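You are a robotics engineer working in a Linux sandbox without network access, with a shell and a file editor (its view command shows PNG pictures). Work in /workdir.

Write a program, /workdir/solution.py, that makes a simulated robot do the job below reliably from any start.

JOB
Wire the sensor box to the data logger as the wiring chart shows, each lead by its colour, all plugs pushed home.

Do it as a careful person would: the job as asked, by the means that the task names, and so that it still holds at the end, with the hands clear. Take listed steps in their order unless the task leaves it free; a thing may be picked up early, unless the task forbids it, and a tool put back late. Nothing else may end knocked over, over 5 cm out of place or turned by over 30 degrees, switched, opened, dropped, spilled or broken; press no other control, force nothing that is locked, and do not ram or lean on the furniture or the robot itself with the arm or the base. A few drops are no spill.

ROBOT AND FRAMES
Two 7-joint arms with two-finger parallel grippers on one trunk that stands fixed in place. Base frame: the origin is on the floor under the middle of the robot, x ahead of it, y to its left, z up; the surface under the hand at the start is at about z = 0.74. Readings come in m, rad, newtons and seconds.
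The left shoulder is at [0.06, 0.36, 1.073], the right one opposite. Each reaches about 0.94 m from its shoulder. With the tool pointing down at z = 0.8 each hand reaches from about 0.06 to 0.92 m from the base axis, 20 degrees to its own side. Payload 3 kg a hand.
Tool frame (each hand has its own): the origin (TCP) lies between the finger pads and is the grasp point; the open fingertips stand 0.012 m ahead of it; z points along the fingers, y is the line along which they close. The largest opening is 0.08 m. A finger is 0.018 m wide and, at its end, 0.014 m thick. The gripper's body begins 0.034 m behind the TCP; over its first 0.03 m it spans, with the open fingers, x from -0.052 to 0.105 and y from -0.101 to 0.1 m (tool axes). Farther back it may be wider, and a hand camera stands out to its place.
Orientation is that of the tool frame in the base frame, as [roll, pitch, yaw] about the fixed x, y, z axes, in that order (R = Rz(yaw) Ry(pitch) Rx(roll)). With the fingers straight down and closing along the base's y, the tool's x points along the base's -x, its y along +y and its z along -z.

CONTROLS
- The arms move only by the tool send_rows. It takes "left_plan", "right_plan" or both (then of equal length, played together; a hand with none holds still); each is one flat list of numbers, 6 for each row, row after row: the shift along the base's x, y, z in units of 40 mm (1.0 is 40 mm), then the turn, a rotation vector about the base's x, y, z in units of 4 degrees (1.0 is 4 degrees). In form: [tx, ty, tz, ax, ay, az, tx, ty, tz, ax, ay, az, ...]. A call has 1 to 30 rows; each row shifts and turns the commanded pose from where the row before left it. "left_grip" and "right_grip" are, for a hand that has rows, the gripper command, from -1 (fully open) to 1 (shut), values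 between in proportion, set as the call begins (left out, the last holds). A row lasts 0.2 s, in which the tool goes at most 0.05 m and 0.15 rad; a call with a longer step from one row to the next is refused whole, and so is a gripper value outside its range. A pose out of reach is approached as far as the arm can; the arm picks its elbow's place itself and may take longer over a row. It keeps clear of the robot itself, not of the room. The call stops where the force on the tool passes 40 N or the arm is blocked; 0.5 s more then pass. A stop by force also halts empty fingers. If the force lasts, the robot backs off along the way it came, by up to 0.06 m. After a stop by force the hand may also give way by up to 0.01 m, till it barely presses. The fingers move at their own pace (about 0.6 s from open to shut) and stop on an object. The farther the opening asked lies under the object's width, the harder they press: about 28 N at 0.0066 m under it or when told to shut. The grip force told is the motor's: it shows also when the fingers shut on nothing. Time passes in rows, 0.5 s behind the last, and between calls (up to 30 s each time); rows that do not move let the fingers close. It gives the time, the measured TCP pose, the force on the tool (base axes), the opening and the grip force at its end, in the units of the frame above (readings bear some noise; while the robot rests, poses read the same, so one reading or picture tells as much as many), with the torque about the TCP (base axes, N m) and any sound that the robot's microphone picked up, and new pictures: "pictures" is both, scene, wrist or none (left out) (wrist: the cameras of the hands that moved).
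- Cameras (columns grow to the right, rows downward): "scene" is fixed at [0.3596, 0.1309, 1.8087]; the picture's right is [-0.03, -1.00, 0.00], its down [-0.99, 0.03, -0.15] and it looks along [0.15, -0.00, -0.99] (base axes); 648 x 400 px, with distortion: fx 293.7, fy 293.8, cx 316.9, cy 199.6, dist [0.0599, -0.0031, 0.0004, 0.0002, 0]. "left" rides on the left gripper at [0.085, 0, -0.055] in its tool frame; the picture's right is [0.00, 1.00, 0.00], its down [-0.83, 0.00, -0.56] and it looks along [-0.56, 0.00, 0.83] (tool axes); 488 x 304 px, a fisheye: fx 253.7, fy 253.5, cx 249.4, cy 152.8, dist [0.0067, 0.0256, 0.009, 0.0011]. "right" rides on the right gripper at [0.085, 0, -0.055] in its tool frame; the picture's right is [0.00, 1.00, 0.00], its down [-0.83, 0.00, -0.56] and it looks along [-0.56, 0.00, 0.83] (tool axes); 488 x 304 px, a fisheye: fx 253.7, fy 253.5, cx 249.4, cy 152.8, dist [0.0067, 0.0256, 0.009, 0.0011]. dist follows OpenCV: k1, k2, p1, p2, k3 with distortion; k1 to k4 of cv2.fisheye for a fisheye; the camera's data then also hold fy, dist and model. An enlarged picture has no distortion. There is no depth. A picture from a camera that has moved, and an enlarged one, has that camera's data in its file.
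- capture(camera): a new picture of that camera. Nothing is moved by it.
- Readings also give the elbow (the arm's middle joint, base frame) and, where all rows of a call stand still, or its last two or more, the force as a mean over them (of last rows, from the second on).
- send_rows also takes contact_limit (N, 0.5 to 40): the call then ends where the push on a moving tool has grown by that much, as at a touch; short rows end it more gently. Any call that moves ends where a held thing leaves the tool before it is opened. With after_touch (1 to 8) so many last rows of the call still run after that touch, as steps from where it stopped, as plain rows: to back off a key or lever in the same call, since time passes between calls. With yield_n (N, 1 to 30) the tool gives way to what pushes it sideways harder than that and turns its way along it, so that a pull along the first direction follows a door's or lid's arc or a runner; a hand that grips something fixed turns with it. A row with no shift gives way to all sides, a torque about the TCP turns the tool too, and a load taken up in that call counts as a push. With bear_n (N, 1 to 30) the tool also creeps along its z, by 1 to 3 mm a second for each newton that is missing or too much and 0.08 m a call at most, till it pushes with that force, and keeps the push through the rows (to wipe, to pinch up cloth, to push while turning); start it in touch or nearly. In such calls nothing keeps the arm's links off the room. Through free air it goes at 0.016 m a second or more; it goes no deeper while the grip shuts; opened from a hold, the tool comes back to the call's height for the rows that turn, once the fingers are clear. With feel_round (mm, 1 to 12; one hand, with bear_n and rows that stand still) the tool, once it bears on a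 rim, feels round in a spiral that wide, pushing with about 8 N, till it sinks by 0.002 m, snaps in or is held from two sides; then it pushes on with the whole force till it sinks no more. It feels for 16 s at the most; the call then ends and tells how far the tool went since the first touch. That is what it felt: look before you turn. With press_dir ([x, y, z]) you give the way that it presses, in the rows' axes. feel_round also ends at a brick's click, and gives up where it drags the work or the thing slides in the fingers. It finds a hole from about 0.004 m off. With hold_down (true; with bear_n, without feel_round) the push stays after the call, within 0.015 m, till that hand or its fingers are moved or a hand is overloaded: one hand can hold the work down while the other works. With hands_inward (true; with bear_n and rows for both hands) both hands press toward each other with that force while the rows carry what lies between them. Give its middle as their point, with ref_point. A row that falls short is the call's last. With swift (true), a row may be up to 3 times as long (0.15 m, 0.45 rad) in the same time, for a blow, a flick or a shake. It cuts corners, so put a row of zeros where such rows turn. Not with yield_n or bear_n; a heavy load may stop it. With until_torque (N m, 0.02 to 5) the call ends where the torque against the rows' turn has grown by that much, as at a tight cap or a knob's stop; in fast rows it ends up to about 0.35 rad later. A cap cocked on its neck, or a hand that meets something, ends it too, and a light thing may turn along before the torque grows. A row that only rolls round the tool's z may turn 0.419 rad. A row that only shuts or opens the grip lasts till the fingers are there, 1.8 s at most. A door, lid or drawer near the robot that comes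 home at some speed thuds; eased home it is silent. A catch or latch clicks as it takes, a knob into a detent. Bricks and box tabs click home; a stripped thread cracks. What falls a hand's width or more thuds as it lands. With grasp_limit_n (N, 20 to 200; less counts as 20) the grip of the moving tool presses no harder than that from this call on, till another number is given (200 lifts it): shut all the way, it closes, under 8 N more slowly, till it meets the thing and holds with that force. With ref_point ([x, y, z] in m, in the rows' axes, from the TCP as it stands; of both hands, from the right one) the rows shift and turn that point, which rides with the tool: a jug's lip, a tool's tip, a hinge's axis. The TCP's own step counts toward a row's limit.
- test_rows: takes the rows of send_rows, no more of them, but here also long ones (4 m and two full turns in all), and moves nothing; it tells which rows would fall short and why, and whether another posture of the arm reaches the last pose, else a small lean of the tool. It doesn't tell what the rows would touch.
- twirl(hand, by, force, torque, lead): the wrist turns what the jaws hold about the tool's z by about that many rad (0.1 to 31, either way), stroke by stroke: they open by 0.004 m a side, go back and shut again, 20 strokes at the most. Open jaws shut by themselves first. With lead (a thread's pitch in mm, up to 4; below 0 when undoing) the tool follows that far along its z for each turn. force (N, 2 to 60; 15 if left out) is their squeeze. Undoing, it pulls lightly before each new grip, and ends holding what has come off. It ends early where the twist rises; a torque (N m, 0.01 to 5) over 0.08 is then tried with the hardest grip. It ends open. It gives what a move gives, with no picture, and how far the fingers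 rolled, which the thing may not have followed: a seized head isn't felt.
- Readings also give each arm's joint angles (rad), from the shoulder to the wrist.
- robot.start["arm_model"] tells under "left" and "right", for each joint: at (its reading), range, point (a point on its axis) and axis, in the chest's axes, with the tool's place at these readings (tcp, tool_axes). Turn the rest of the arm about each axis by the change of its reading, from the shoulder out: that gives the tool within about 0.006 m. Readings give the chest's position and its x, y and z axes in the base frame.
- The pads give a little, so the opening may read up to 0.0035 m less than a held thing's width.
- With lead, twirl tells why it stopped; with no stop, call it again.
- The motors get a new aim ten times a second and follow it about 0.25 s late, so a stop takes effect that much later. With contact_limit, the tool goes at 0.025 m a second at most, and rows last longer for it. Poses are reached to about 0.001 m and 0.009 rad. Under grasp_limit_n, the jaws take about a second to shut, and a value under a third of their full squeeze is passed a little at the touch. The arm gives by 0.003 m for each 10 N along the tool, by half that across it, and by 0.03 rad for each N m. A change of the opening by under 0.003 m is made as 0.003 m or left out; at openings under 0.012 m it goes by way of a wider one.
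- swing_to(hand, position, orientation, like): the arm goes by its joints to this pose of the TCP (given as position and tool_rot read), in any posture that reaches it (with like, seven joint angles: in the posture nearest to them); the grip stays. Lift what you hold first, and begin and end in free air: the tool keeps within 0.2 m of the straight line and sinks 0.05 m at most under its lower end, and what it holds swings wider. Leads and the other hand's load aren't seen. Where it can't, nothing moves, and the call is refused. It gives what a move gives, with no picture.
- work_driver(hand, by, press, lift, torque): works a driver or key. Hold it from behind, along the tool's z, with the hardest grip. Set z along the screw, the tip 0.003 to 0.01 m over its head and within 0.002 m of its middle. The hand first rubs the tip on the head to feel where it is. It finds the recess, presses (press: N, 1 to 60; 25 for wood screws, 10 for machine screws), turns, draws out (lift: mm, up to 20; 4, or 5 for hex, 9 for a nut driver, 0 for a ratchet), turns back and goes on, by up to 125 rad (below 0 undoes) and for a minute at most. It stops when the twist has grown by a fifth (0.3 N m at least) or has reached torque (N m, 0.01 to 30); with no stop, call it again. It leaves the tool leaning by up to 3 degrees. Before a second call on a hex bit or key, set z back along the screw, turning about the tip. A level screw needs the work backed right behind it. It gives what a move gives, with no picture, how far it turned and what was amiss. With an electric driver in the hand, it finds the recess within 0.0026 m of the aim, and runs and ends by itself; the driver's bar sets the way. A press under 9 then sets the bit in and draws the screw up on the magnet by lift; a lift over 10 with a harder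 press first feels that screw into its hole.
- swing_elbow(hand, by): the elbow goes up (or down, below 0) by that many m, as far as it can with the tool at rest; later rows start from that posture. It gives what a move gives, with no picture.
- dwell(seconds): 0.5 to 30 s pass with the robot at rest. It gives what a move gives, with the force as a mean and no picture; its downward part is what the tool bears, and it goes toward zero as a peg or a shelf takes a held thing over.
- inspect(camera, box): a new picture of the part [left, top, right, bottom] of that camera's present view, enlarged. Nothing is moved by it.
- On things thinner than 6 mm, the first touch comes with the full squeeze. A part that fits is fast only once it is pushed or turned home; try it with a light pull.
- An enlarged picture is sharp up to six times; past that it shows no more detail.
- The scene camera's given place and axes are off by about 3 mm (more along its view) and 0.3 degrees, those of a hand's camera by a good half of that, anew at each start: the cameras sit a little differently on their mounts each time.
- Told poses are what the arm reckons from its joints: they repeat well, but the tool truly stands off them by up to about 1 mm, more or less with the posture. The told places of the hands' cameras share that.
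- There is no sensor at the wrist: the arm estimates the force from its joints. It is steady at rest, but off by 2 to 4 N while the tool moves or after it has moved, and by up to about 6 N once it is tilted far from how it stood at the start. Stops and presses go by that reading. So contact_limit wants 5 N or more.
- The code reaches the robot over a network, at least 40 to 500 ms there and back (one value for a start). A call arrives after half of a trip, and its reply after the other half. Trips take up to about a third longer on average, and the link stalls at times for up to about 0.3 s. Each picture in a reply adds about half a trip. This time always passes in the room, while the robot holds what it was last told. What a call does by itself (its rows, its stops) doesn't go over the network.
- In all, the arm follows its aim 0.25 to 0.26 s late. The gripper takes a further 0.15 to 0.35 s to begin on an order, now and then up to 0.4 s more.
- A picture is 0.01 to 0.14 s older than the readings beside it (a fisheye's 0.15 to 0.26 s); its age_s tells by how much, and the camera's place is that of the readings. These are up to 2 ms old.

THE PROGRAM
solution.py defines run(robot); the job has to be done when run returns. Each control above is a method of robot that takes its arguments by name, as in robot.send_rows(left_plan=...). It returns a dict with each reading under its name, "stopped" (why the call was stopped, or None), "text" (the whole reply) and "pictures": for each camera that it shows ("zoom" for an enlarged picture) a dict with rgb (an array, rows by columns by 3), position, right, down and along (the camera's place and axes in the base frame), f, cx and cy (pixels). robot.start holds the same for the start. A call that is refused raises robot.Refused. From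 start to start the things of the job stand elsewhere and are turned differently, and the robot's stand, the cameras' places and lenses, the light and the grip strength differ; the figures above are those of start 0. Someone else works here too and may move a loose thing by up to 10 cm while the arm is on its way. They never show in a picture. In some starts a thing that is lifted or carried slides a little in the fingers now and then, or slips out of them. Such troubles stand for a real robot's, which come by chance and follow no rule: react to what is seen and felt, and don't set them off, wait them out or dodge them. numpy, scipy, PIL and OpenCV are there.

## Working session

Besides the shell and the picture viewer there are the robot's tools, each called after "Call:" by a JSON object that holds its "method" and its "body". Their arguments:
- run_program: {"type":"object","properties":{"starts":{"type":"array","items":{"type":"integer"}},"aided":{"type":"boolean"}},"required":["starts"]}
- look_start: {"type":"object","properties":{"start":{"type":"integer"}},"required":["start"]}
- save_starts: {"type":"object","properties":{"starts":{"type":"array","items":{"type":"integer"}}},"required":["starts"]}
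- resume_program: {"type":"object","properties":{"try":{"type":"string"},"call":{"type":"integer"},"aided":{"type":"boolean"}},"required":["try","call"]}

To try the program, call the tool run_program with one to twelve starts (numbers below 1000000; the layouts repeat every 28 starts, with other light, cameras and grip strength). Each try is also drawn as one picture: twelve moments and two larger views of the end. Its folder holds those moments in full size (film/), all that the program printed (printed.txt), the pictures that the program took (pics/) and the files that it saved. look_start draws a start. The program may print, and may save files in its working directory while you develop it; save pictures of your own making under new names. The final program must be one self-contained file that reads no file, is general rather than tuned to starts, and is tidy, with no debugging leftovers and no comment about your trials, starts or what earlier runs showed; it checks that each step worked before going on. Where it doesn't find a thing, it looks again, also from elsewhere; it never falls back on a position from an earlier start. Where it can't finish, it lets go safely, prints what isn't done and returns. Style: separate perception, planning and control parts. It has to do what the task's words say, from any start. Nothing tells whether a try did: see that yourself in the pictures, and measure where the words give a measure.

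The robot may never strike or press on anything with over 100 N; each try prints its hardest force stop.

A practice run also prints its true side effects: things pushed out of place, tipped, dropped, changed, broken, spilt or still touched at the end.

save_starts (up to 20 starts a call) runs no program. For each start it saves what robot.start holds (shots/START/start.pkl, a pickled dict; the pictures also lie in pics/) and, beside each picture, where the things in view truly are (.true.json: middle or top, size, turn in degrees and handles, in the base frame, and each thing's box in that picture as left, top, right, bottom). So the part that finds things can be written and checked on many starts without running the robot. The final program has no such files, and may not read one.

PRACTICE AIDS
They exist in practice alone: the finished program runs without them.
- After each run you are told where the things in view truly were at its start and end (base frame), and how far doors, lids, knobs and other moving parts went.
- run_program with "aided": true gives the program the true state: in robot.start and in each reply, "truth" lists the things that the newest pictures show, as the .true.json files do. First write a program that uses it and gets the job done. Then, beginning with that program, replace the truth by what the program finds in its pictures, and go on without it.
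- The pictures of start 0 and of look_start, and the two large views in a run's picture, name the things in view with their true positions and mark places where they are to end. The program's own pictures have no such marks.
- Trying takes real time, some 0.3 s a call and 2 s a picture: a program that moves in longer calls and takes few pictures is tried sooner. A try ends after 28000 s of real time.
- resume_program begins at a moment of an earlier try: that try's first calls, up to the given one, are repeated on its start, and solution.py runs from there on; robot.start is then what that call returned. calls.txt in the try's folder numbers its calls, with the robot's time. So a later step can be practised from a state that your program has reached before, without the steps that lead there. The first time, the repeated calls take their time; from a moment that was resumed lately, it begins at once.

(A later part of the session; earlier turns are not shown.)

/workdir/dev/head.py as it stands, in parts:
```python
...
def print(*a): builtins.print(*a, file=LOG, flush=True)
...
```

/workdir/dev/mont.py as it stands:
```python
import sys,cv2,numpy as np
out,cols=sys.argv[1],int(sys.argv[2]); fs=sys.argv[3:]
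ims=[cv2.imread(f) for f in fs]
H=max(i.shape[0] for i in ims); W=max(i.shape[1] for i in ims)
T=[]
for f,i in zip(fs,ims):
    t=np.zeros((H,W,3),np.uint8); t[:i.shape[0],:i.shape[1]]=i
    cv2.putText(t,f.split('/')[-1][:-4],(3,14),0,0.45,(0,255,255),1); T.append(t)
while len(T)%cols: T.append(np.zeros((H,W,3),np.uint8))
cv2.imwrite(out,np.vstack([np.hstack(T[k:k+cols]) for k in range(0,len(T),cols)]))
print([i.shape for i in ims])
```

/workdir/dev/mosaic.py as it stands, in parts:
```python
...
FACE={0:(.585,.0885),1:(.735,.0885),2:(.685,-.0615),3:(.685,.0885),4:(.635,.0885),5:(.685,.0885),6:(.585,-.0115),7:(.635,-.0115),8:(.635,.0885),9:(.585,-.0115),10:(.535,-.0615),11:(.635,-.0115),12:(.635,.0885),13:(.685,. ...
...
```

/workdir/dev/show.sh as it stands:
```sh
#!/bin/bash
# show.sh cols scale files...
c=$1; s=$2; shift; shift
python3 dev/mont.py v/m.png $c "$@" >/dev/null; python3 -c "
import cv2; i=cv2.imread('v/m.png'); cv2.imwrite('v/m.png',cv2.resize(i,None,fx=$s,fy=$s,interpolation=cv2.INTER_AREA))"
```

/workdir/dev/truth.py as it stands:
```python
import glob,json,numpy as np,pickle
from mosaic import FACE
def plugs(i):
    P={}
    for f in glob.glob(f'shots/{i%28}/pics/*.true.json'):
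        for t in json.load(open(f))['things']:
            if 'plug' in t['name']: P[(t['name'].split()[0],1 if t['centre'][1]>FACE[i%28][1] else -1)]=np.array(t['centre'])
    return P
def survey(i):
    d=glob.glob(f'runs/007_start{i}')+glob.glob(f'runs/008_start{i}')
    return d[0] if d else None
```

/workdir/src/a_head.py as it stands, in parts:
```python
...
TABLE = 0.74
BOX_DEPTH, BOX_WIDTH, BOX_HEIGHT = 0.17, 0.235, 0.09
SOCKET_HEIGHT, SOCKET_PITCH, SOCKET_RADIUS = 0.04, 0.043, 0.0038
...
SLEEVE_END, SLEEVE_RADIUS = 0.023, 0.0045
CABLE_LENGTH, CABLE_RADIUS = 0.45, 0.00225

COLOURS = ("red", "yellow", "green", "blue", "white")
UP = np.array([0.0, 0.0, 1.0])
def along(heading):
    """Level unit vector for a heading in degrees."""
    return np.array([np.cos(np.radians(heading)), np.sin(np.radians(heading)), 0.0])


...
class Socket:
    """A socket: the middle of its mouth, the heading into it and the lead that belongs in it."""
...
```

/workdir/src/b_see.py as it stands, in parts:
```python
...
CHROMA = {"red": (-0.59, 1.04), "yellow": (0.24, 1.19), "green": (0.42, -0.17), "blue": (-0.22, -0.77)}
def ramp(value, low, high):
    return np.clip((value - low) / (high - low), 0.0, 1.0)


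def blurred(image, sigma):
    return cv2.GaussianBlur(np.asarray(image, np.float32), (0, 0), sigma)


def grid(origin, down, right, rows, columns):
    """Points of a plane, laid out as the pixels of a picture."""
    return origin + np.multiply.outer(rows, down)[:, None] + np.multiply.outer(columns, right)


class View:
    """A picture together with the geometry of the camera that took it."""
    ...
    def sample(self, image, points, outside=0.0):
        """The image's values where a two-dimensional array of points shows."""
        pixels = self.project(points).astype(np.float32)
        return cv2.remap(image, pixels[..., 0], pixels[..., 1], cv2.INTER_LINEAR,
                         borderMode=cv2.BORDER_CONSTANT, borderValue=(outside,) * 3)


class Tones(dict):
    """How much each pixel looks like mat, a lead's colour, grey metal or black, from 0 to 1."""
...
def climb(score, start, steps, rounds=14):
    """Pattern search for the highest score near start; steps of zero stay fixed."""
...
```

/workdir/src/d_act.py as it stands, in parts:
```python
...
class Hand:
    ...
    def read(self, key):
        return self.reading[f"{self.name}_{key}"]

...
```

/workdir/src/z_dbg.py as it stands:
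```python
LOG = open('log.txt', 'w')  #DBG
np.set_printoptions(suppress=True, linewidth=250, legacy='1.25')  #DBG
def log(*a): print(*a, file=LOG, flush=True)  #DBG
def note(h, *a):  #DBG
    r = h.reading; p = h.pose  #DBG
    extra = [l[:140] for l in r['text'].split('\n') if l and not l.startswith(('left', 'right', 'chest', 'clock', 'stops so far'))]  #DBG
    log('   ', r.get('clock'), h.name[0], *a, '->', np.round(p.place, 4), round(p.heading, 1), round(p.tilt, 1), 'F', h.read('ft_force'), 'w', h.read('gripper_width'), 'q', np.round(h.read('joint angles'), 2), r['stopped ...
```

Call:
{"method": "run_program", "body": {"starts": [10,22,17,3]}}

```text
start 10: the program ran to its end; ended at 18 s after 21 calls; force stops 0; side effects: none; picture: runs/014_start10/film.png
truly, at the start (base frame, m): red lead middle [0.502, -0.05, 0.743]; red plug middle [0.501, 0.209, 0.747], turned -93.0 degrees; red plug middle [0.503, -0.308, 0.747], turned -86.0 degrees; yellow lead middle [0.277, -0.103, 0.743]; yellow plug middle [0.288, 0.155, 0.747], turned -94.0 degrees; yellow plug middle [0.266, -0.362, 0.747], turned -88.0 degrees; white lead middle [0.399, -0.084, 0.743]; white plug middle [0.4, 0.174, 0.747], turned -70.0 degrees; white plug middle [0.399, -0.343, 0.747], turned -87.0 degrees; green lead middle [0.458, -0.067, 0.743]; green plug middle [0.463, 0.191, 0.747], turned -78.0 degrees; green plug middle [0.453, -0.325, 0.747], turned -84.0 degrees; blue lead middle [0.309, -0.02, 0.743]; blue plug middle [0.302, 0.238, 0.747], turned -81.0 degrees; blue plug middle [0.317, -0.279, 0.747], turned -83.0 degrees; long roller middle [0.419, -0.427, 0.758], turned -90.0 degrees
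truly, at the end (base frame, m): red lead middle [0.502, -0.05, 0.743]; red plug middle [0.501, 0.209, 0.747], turned -93.0 degrees; red plug middle [0.503, -0.308, 0.747], turned -86.0 degrees; yellow lead middle [0.277, -0.103, 0.743]; yellow plug middle [0.288, 0.155, 0.747], turned -94.0 degrees; white lead middle [0.399, -0.084, 0.743]; white plug middle [0.4, 0.174, 0.747], turned -70.0 degrees; white plug middle [0.399, -0.343, 0.747], turned -87.0 degrees; green lead middle [0.458, -0.067, 0.743]; green plug middle [0.463, 0.191, 0.747], turned -78.0 degrees; green plug middle [0.453, -0.325, 0.747], turned -84.0 degrees; blue lead middle [0.309, -0.02, 0.743]; blue plug middle [0.302, 0.238, 0.747], turned -81.0 degrees; blue plug middle [0.317, -0.279, 0.747], turned -83.0 degrees; long roller middle [0.419, -0.427, 0.758], turned -90.0 degrees; thrust ring middle [0.48, -0.435, 0.744], turned -90.0 degrees

start 22: the program ran to its end; ended at 20 s after 21 calls; force stops 0; side effects: none; picture: runs/014_start22/film.png
truly, at the start (base frame, m): red lead middle [0.728, -0.093, 0.745]; red plug middle [0.717, 0.166, 0.747], turned -172.0 degrees; red plug middle [0.721, -0.353, 0.747], turned -5.0 degrees; yellow lead middle [0.489, 0.017, 0.743]; yellow plug middle [0.498, 0.275, 0.747], turned -93.0 degrees; yellow plug middle [0.481, -0.241, 0.747], turned -88.0 degrees; white lead middle [0.605, -0.011, 0.743]; white plug middle [0.602, 0.247, 0.747], turned -70.0 degrees; white plug middle [0.608, -0.27, 0.747], turned -86.0 degrees; green lead middle [0.683, 0.026, 0.743]; green plug middle [0.667, 0.281, 0.747], turned -81.0 degrees; green plug middle [0.708, -0.229, 0.747], turned -88.0 degrees; blue lead middle [0.544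, -0.039, 0.743]; blue plug middle [0.547, 0.22, 0.747], turned -83.0 degrees; blue plug middle [0.542, -0.297, 0.747], turned -85.0 degrees; dropping funnel middle [0.58, 0.369, 0.808], turned 180.0 degrees
truly, at the end (base frame, m): red lead middle [0.728, -0.093, 0.745]; red plug middle [0.717, 0.166, 0.747], turned -172.0 degrees; red plug middle [0.721, -0.353, 0.747], turned -5.0 degrees; yellow lead middle [0.489, 0.017, 0.743]; yellow plug middle [0.498, 0.275, 0.747], turned -93.0 degrees; yellow plug middle [0.481, -0.241, 0.747], turned -88.0 degrees; white lead middle [0.605, -0.011, 0.743]; white plug middle [0.602, 0.247, 0.747], turned -70.0 degrees; white plug middle [0.608, -0.27, 0.747], turned -86.0 degrees; green lead middle [0.683, 0.026, 0.743]; green plug middle [0.667, 0.281, 0.747], turned -81.0 degrees; green plug middle [0.708, -0.229, 0.747], turned -88.0 degrees; blue lead middle [0.544, -0.039, 0.743]; blue plug middle [0.547, 0.22, 0.747], turned -83.0 degrees; blue plug middle [0.542, -0.297, 0.747], turned -85.0 degrees; long roller middle [0.619, -0.377, 0.758], turned -90.0 degrees

start 17: the program ran to its end; ended at 22 s after 21 calls; force stops 0; side effects: none; picture: runs/014_start17/film.png
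truly, at the start (base frame, m): red lead middle [0.555, 0.155, 0.743]; red plug middle [0.555, 0.414, 0.747], turned -93.0 degrees; red plug middle [0.555, -0.103, 0.747], turned -86.0 degrees; yellow lead middle [0.33, 0.146, 0.743]; yellow plug middle [0.334, 0.405, 0.747], turned -92.0 degrees; yellow plug middle [0.326, -0.112, 0.747], turned -87.0 degrees; white lead middle [0.454, 0.121, 0.743]; white plug middle [0.44, 0.379, 0.747], turned -67.0 degrees; white plug middle [0.468, -0.137, 0.747], turned -84.0 degrees; green lead middle [0.511, 0.141, 0.743]; green plug middle [0.513, 0.4, 0.747], turned -77.0 degrees; green plug middle [0.509, -0.117, 0.747], turned -83.0 degrees; blue lead middle [0.397, 0.131, 0.743]; blue plug middle [0.399, 0.389, 0.747], turned -83.0 degrees; blue plug middle [0.394, -0.128, 0.747], turned -85.0 degrees; coil condenser middle [0.55, 0.522, 0.819], turned 180.0 degrees
truly, at the end (base frame, m): red lead middle [0.555, 0.155, 0.743]; red plug middle [0.555, 0.414, 0.747], turned -93.0 degrees; red plug middle [0.555, -0.103, 0.747], turned -86.0 degrees; yellow lead middle [0.33, 0.146, 0.743]; yellow plug middle [0.334, 0.405, 0.747], turned -92.0 degrees; yellow plug middle [0.326, -0.112, 0.747], turned -87.0 degrees; white lead middle [0.454, 0.121, 0.743]; white plug middle [0.44, 0.379, 0.747], turned -67.0 degrees; white plug middle [0.468, -0.137, 0.747], turned -84.0 degrees; green lead middle [0.511, 0.141, 0.743]; green plug middle [0.513, 0.4, 0.747], turned -77.0 degrees; green plug middle [0.509, -0.117, 0.747], turned -83.0 degrees; blue lead middle [0.397, 0.131, 0.743]; blue plug middle [0.399, 0.389, 0.747], turned -83.0 degrees; blue plug middle [0.394, -0.128, 0.747], turned -85.0 degrees; long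 roller middle [0.469, -0.227, 0.758], turned -90.0 degrees

start 3: the program ran to its end; ended at 22 s after 21 calls; force stops 0; side effects: none; picture: runs/014_start3/film.png
truly, at the start (base frame, m): red lead middle [0.614, 0.107, 0.743]; red plug middle [0.571, 0.353, 0.747], turned -82.0 degrees; red plug middle [0.667, -0.137, 0.747], turned -139.0 degrees; yellow lead middle [0.42, 0.1, 0.743]; yellow plug middle [0.412, 0.359, 0.747], turned -90.0 degrees; yellow plug middle [0.428, -0.158, 0.747], turned -84.0 degrees; white lead middle [0.528, 0.09, 0.743]; white plug middle [0.523, 0.348, 0.747], turned -69.0 degrees; white plug middle [0.533, -0.169, 0.747], turned -86.0 degrees; green lead middle [0.644, 0.081, 0.743]; green plug middle [0.66, 0.338, 0.747], turned -87.0 degrees; green plug middle [0.617, -0.172, 0.747], turned -107.0 degrees; blue lead middle [0.462, 0.112, 0.743]; blue plug middle [0.46, 0.371, 0.747], turned -82.0 degrees; blue plug middle [0.465, -0.146, 0.747], turned -84.0 degrees; coil condenser middle [0.65, 0.473, 0.819], turned -180.0 degrees
truly, at the end (base frame, m): red lead middle [0.614, 0.107, 0.743]; red plug middle [0.571, 0.353, 0.747], turned -82.0 degrees; red plug middle [0.667, -0.137, 0.747], turned -139.0 degrees; yellow lead middle [0.42, 0.1, 0.743]; yellow plug middle [0.412, 0.359, 0.747], turned -90.0 degrees; yellow plug middle [0.428, -0.158, 0.747], turned -84.0 degrees; white lead middle [0.528, 0.09, 0.743]; white plug middle [0.523, 0.348, 0.747], turned -69.0 degrees; white plug middle [0.533, -0.169, 0.747], turned -86.0 degrees; green lead middle [0.644, 0.081, 0.743]; green plug middle [0.66, 0.338, 0.747], turned -87.0 degrees; green plug middle [0.617, -0.172, 0.747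], turned -107.0 degrees; blue lead middle [0.462, 0.112, 0.743]; blue plug middle [0.46, 0.371, 0.747], turned -82.0 degrees; blue plug middle [0.465, -0.146, 0.747], turned -84.0 degrees; long roller middle [0.569, -0.277, 0.758], turned -90.0 degrees
```

```bash
cd /workdir; cut -c1-700 runs/014_start10/log.txt; ls runs/014_start10/pics | grep png | tr '\n' ' '; dev/show.sh 4 0.7 $(ls runs/014_start10/pics/*.png | tail -7) $(ls runs/014_start22/pics/*.png | tail -7 | head -5)
```

```text
    1.7 r swing [ 0.38 -0.52  1.12] -20 -> [ 0.3797 -0.5202  1.1205] -20.0 -14.6 F [0.2, 0.8, -0.8] w 0.0799 q [-0.55 -0.46  0.08  2.37  0.    1.48 -0.13]  
    3.8 l swing [0.42 0.04 1.1 ] 0 -> [0.4192 0.0397 1.1003] 0.2 12.1 F [-0.6, 0.0, 0.6] w 0.0799 q [ 0.73 -0.3   0.04  2.36 -0.17  0.93  0.86]  
t 1.8284835815429688
    5.1 l swing [ 0.435 -0.062  1.12 ] 0 -> [ 0.4346 -0.0616  1.1194] -0.2 21.9 F [-1.5, -0.4, -0.5] w 0.0799 q [ 0.73 -0.1   0.18  2.13 -0.37  0.91  1.11]  
    7.3 l swing [ 0.405 -0.062  1.06 ] 0 -> [ 0.4051 -0.0609  1.0593] 0.2 -32.0 F [1.2, -0.5, -1.1] w 0.0799 q [0.07 0.32 0.77 1.77 0.19 1.52 0.81]  
    9.7 l swing [0.47  0.076 0.97 ] 0 -> [0.4703 0.0752 0.9703] -0.1 12.1 F [-0.2, -0.5, 0.5] w 0.0799 q [ 0.67 -0.06 -0.05  2.48 -0.23  0.56  0.81]  
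{'stopped': None, 'text': 'left hand would fall short: row 3, 4 (row 3: the arm is stretched; short by 0.013 m and 0.0 rad; no clear posture reaches the last pose from here)', 'left hand would fall short': 'row 3, 4 (row 3: the arm is stretched; short by 0.013 m and 0.0 rad; no clear posture reaches the last pose from here)'}
{'stopped': None, 'text': 'every row is in reach', 'every row is in reach': ''}
    10.9 l rows 2 {} -> [0.4694 0.0756 0.9053] -0.1 12.1 F [-1.0, -0.1, -0.1] w 0.0799 q [ 0.65  0.09 -0.05  2.51 -0.3   0.39  0.88]  
    12.0 l rows 2 {} -> [0.469  0.0758 0.9698] -0.1 12.0 F [0.2, 0.7, 0.2] w 0.0799 q [ 0.65 -0.06 -0.03  2.48 -0.23  0.56  0.81]  
    14.8 l swing [0.38 0.52 1.12] 20 -> [0.3796 0.5201 1.1205] 20.0 -14.8 F [1.0, -0.9, 0.0] w 0.0799 q [-0.55 -0.46  0.08  2.37  0.    1.49 -0.13]  
    17.1 r swing [ 0.47  -0.198  0.97 ] 0 -> [ 0.4698 -0.1985  0.9704] -0.2 12.0 F [1.3, 0.0, 0.3] w 0.0799 q [ 0.36 -0.24  0.02  2.68 -0.16  0.51  0.52]  
{'stopped': None, 'text': 'right hand would fall short: row 4 (row 4: the arm is stretched; short by 0.178 m and 0.0 rad; no clear posture reaches the last pose from here)', 'right hand would fall short': 'row 4 (row 4: the arm is stretched; short by 0.178 m and 0.0 rad; no clear posture reaches the last pose from here)'}
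{'stopped': None, 'text': 'every row is in reach', 'every row is in reach': ''}
    18.2 r rows 2 {} -> [ 0.4697 -0.1987  0.9046] 0.1 11.9 F [-0.5, -0.1, 0.5] w 0.0799 q [ 0.33 -0.06  0.04  2.71 -0.23  0.3   0.58]  
000_left.png 000_right.png 000_scene.png 003_left.png 006_left.png 007_zoom.png 009_zoom.png 010_zoom.png 016_zoom.png 024_zoom.png 
```

View /workdir/v/m.png

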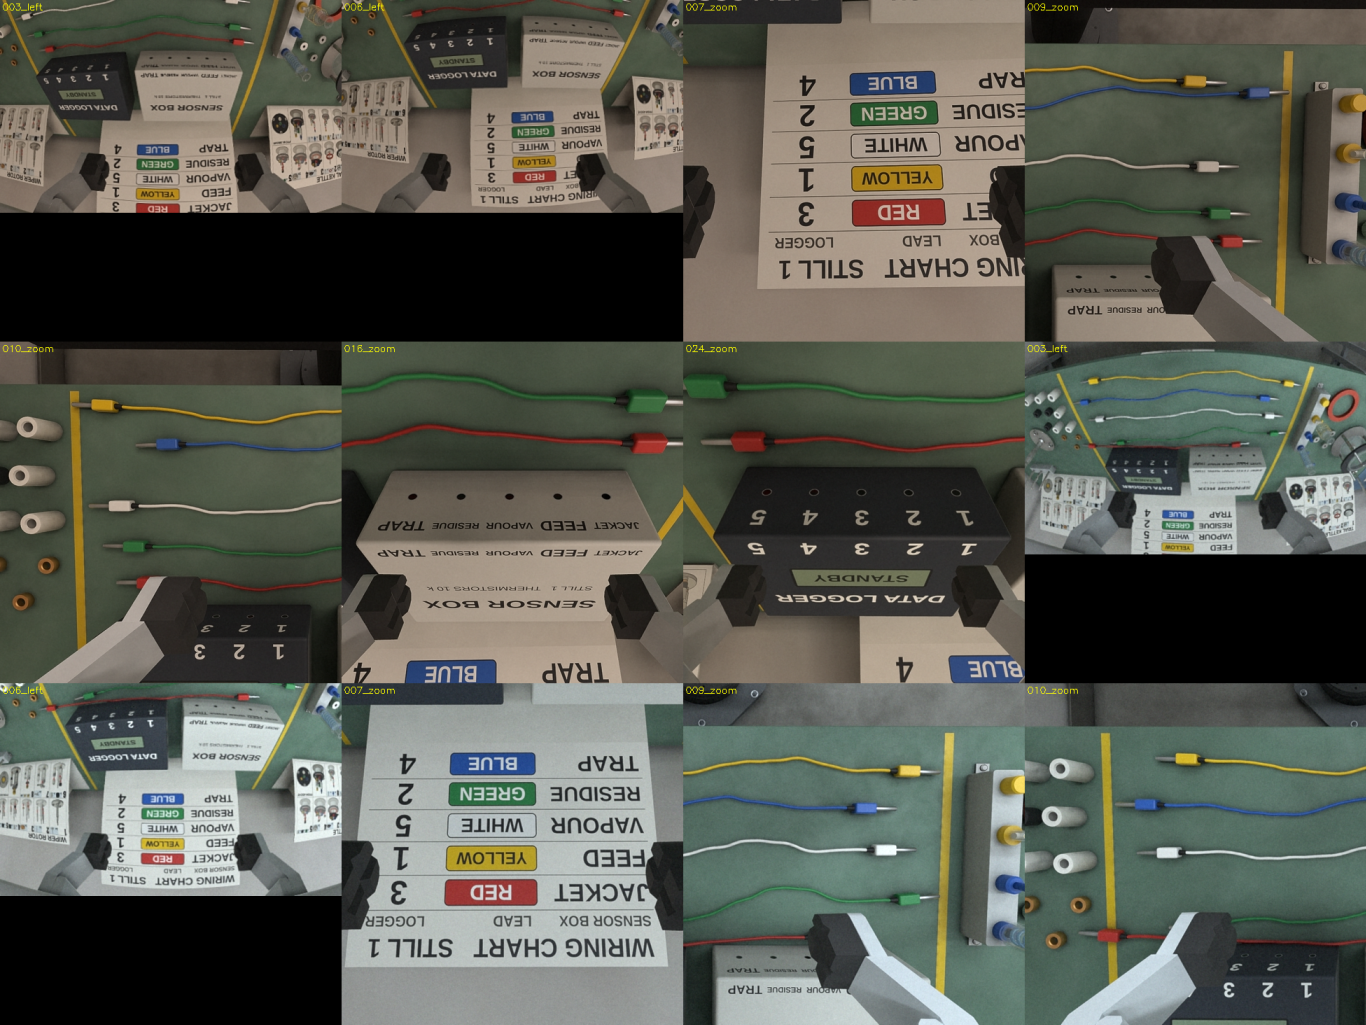

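```bash
cd /workdir; cat > src/b_see2.py <<'E'


def find_boxes(view):
    """Roughly, the middle of the lower front edge of the sensor box and of the logger."""
    tones = Tones(view, 1.2)
    looks = {"logger": tones["black"], "sensor": tones["grey"] * (1 - tones["black"])}
    xs, ys = np.arange(0.35, 0.95, 0.005), np.arange(-0.6, 0.6, 0.005)
    feet = grid(TABLE * UP, [1, 0, 0], [0, 1, 0], xs, ys)

    def mean_at(image, offsets):
        return np.mean([view.sample(image, feet + offset) for offset in offsets], axis=0)

    span = np.linspace(-1, 1, 7) * (BOX_WIDTH / 2 - 0.008)
    shell = [(x, y, z) for y in span for x, z in ((0, 0.012), (0, 0.055), (0.05, BOX_HEIGHT), (0.14, BOX_HEIGHT))]
    ahead = [(x, y, 0) for y in span for x in (-0.008, -0.025)]
    beside = [(0.003, side * (BOX_WIDTH / 2 + gap), 0) for side in (1, -1) for gap in (0.008, 0.016)]
    ground = 0.3 * mean_at(tones["mat"], ahead) + 0.1 * mean_at(tones["mat"], beside)
    scores = {name: ground + 0.6 * mean_at(image, shell) for name, image in looks.items()}
    logger = feet[np.unravel_index(np.argmax(scores["logger"]), ground.shape)]
    apart = np.abs(feet - logger)
    scores["sensor"] *= (apart[..., 0] < 0.05) & (apart[..., 1] > BOX_WIDTH) & (apart[..., 1] < 1.5 * BOX_WIDTH)
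    sensor = feet[np.unravel_index(np.argmax(scores["sensor"]), ground.shape)]
    note_value('boxes', sensor, logger, scores["sensor"].max(), scores["logger"].max())  #DBG
    return (sensor, logger) if min(score.max() for score in scores.values()) > 0.6 else None


def mouth_contrast(view, light, mouths, heading):
    """For each row of mouths, how much lighter their rims are than their insides."""
    angles = np.linspace(0, 2 * np.pi, 16, endpoint=False)
    circle = np.multiply.outer(along(heading + 90).T, np.cos(angles)).swapaxes(-1, -2) + np.outer(np.sin(angles), UP)

    def ring(radius):
        points = mouths[:, :, None] + radius * np.reshape(circle, (-1, 1, len(angles), 3))
        return view.sample(light, points.reshape(len(mouths), -1, 3)).reshape(*mouths.shape[:2], -1)

    rise = ring(SOCKET_RADIUS + 0.0005) - ring(SOCKET_RADIUS - 0.0007)
    return np.tanh(4 * rise).mean(axis=2)


def lightness(view, sigma):
    return np.log(blurred(view.rgb.mean(axis=2), sigma) + 4.0)


def find_sockets(view, foot):
    """The five sockets of the box near foot, from left to right, or None."""
    def mouths(rows):
        return rows[:, None, :3] + SOCKET_PITCH * np.arange(2, -3, -1)[:, None] * along(rows[:, 3] + 90).T[:, None]

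    def score(rows):
        return mouth_contrast(view, light, mouths(rows), rows[:, 3]).mean(axis=1)

    light = lightness(view, 0.7)
    shifts = np.arange(-0.02, 0.0201, 0.001)
    rows = np.array([(foot[0] + dx, foot[1] + dy, foot[2] + SOCKET_HEIGHT, heading)
                     for dx in shifts for dy in shifts for heading in range(-6, 7, 2)])
    row, value = climb(score, rows[np.argmax(score(rows))], (0.0005, 0.0005, 0.0005, 0.5), 30)
    sight = row[:3] - view.eye
    rows = np.array([(*(row[:3] + share * sight), row[3]) for share in np.linspace(-0.04, 0.04, 81)])
    row, value = climb(score, rows[np.argmax(score(rows))], (0.0002, 0.0002, 0.0002, 0.2))
    note_value('sockets', row.round(4), value)  #DBG
    return [Socket(place, row[3]) for place in mouths(row[None])[0]] if value > 0.35 else None


def word_shape(patch):
    """The writing in a patch, cut out and brought to one size, so that words can be compared."""
    ink = np.abs(patch - np.median(patch))
    ink = ramp(ink / (np.percentile(ink, 99) + 1e-6), 0.2, 0.8)
    rows, columns = (np.flatnonzero((ink > 0.6).sum(axis=axis) >= 2) for axis in (1, 0))
    if min(len(rows), len(columns)) < 4:
        return np.zeros(72 * 18)
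    cut = ink[rows[0]:rows[-1] + 1, columns[0]:columns[-1] + 1].astype(np.float32)
    shape = blurred(cv2.resize(cut, (72, 18), interpolation=cv2.INTER_AREA), 1.0).ravel()
    shape -= shape.mean()
    return shape / (np.linalg.norm(shape) + 1e-9)


def read_labels(view, sockets):
    """The shape of the label over each socket."""
    grey = view.rgb.mean(axis=2).astype(np.float32)
    rows, columns = np.linspace(0.046, 0.017, 100), np.linspace(-0.49, 0.49, 150) * SOCKET_PITCH
    return np.array([word_shape(view.sample(grey, grid(socket.place, UP, along(socket.heading - 90), rows, columns)))
                     for socket in sockets])


def find_pills(chart):
    """The coloured fields of the chart's lead column: colour, middle and width, from the top down."""
    log = np.log(blurred(chart, 1.0) + 4.0)
    green, warm = log[..., 1] - (log[..., 0] + log[..., 2]) / 2, log[..., 0] - log[..., 2]
    paper = (log.mean(axis=2) > np.percentile(log.mean(axis=2), 60)) & (np.abs(green) < 0.06)
    green, warm = green - np.median(green[paper]), warm - np.median(warm[paper])
    pills = []
    for colour, (g, w) in CHROMA.items():
        g, w = g + 0.14, w - 0.08
        share, astray = (green * g + warm * w) / (g * g + w * w), np.abs(green * w - warm * g) / (g * g + w * w)
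        mask = ((share > 0.5) & (astray < 0.35 * share)).astype(np.uint8)
        mask = cv2.morphologyEx(mask, cv2.MORPH_CLOSE, np.ones((7, 7), np.uint8))
        blobs = [stats for stats in cv2.connectedComponentsWithStats(mask)[2][1:]
                 if 2 < stats[2] / stats[3] < 6 and stats[4] > 0.7 * stats[2] * stats[3]]
        if not blobs:
            return None
        left, top, width, height, _ = max(blobs, key=lambda stats: stats[4])
        pills.append((colour, np.array([left + (width - 1) / 2, top + (height - 1) / 2]), width))
    return sorted(pills, key=lambda pill: pill[1][1])


def read_chart(view, front, names, numbers):
    """For each colour, which of the labelled sockets of the sensor box and of the logger it joins."""
    slope = np.array([np.sin(CHART_LEAN), 0.0, np.cos(CHART_LEAN)])
    chart = view.sample(view.rgb, grid(front + [CHART_BEHIND, 0, 0], slope, [0, -1, 0],
                                       np.arange(0.42, 0.06, -0.001), np.arange(-0.35, 0.35, 0.001)))
    note_image('chart', chart)  #DBG
    pills = find_pills(chart)
    if pills is None:
        return None
    grey = chart.mean(axis=2).astype(np.float32)
    colours, middles, widths = (list(values) for values in zip(*pills))
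    best = (0.0, None)
    for white in range(5):
        rows = [row for row in range(5) if row != white]
        (down, first), error, *_ = np.polyfit(rows, np.c_[middles, widths], 1, full=True)
        if np.sqrt(error[:2].sum()) > 0.25 * down[1]:
            continue

        def words(left, right):
            patches = []
            for row in range(5):
                x, y, width = first + row * down
                u, v = np.meshgrid(x + width * np.linspace(left, right, 200), y + down[1] * np.linspace(-0.38, 0.38, 50))
                patches.append(cv2.remap(grey, u.astype(np.float32), v.astype(np.float32), cv2.INTER_LINEAR))
            return np.array([word_shape(patch) for patch in patches])

        likeness = [words(-1.8, -0.58) @ names.T, words(0.65, 1.3) @ numbers.T]
        note_value('chart', white, *[np.round(table, 2).tolist() for table in likeness])  #DBG
        picks = [linear_sum_assignment(table, maximize=True)[1] for table in likeness]
        weakest = min(table[range(5), pick].min() for table, pick in zip(likeness, picks))
        if weakest > best[0]:
            best = (weakest, dict(zip(colours[:white] + ["white"] + colours[white:], zip(*picks))))
    return best[1] if best[0] > 0.5 else None
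E
python3 - <<'E'
import re
s=open('/workdir/src/a_head.py').read()
s=s.replace('''CABLE_LENGTH, CABLE_RADIUS = 0.45, 0.00225
''','''CABLE_LENGTH, CABLE_RADIUS = 0.45, 0.00225
CHART_BEHIND, CHART_LEAN = 0.19, np.radians(20)
''').replace('''    """Level unit vector for a heading in degrees."""
    return np.array([np.cos(np.radians(heading)), np.sin(np.radians(heading)), 0.0])''','''    """Level unit vector for a heading in degrees, or one for each of an array of them."""
    angle = np.radians(heading)
    return np.stack([np.cos(angle), np.sin(angle), np.zeros_like(angle)], axis=-1)''')
open('/workdir/src/a_head.py','w').write(s)
s=open('/workdir/src/b_see2.py').read()
s=s.replace("circle = np.multiply.outer(along(heading + 90).T, np.cos(angles)).swapaxes(-1, -2) + np.outer(np.sin(angles), UP)","circle = np.cos(angles)[:, None] * along(heading + 90)[..., None, :] + np.outer(np.sin(angles), UP)").replace("along(rows[:, 3] + 90).T[:, None]","along(rows[:, 3] + 90)[:, None]")
open('/workdir/src/b_see2.py','w').write(s)
E
cat >> src/z_dbg.py <<'E'
def note_value(*a): log('  ', *a)  #DBG
def note_image(name, im, n=[0]): n[0] += 1; cv2.imwrite(f'dbg_{n[0]:03d}_{name}.png', im[:, :, ::-1] if im.ndim == 3 else im)  #DBG
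E
cat > dev/load.py <<'E'
import sys,time,glob,json,os; sys.path.insert(0,'/workdir/dev')
for f in ('a_head','b_see','b_see2','b_see3','c_plan'):
    if os.path.exists(f'/workdir/src/{f}.py'): exec(compile(open(f'/workdir/src/{f}.py').read(),f,'exec'))
from truth import *
np.set_printoptions(suppress=True, linewidth=250, legacy='1.25')
VERB=[True]
def note_value(*a):
    if VERB[0]: print('  ',*a)
log=note_value
IMS=[]
def note_image(n,im): IMS.append(im)
def pic(f):
    p=json.load(open(f[:-4]+'.json')); p['rgb']=cv2.imread(f)[:,:,::-1].copy(); return View(p)
E
cat > dev/t_box.py <<'E'
exec(open('dev/load.py').read())
for i in (10,22,17,3):
    F=sorted(glob.glob(f'runs/014_start{i}/pics/*.png'))[-7:]; V=[pic(f) for f in F]
    t=time.time(); print(i,FACE[i]); b=find_boxes(V[0])
    S=[find_sockets(v,f) for v,f in zip(V[5:],b)]
    lab=[read_labels(v,s) for v,s in zip(V[5:],S)]
    print(read_chart(V[2],(b[0]+b[1])/2,*lab),time.time()-t)
cv2.imwrite('v/m.png',np.vstack([np.hstack(IMS[:2]),np.hstack(IMS[2:])])[:,:,::-1])
VERB[0]=False
for i in range(28):
    if survey(i):
        for h in ('left','right'):
            b=find_boxes(View(pickle.load(open(f'{survey(i)}/a_{h}.pkl','rb'))[0])); fx,cy=FACE[i]
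            e=None if b is None else np.round((np.array(b)[:,:2]-[[fx,cy+.137],[fx,cy-.137]])*1e3).ravel()
            if e is None or np.abs(e).max()>9: print(i,h,e)
E
python3 dev/t_box.py
```

```text
10 (0.535, -0.0615)
   boxes [0.48 0.09 0.74] [ 0.44 -0.17  0.74] 0.71817315 0.5832723Traceback (most recent call last):
  File "/workdir/dev/t_box.py", line 5, in <module>
    S=[find_sockets(v,f) for v,f in zip(V[5:],b)]
                                    ~~~^^^^^^^^^
TypeError: 'NoneType' object is not iterable
```

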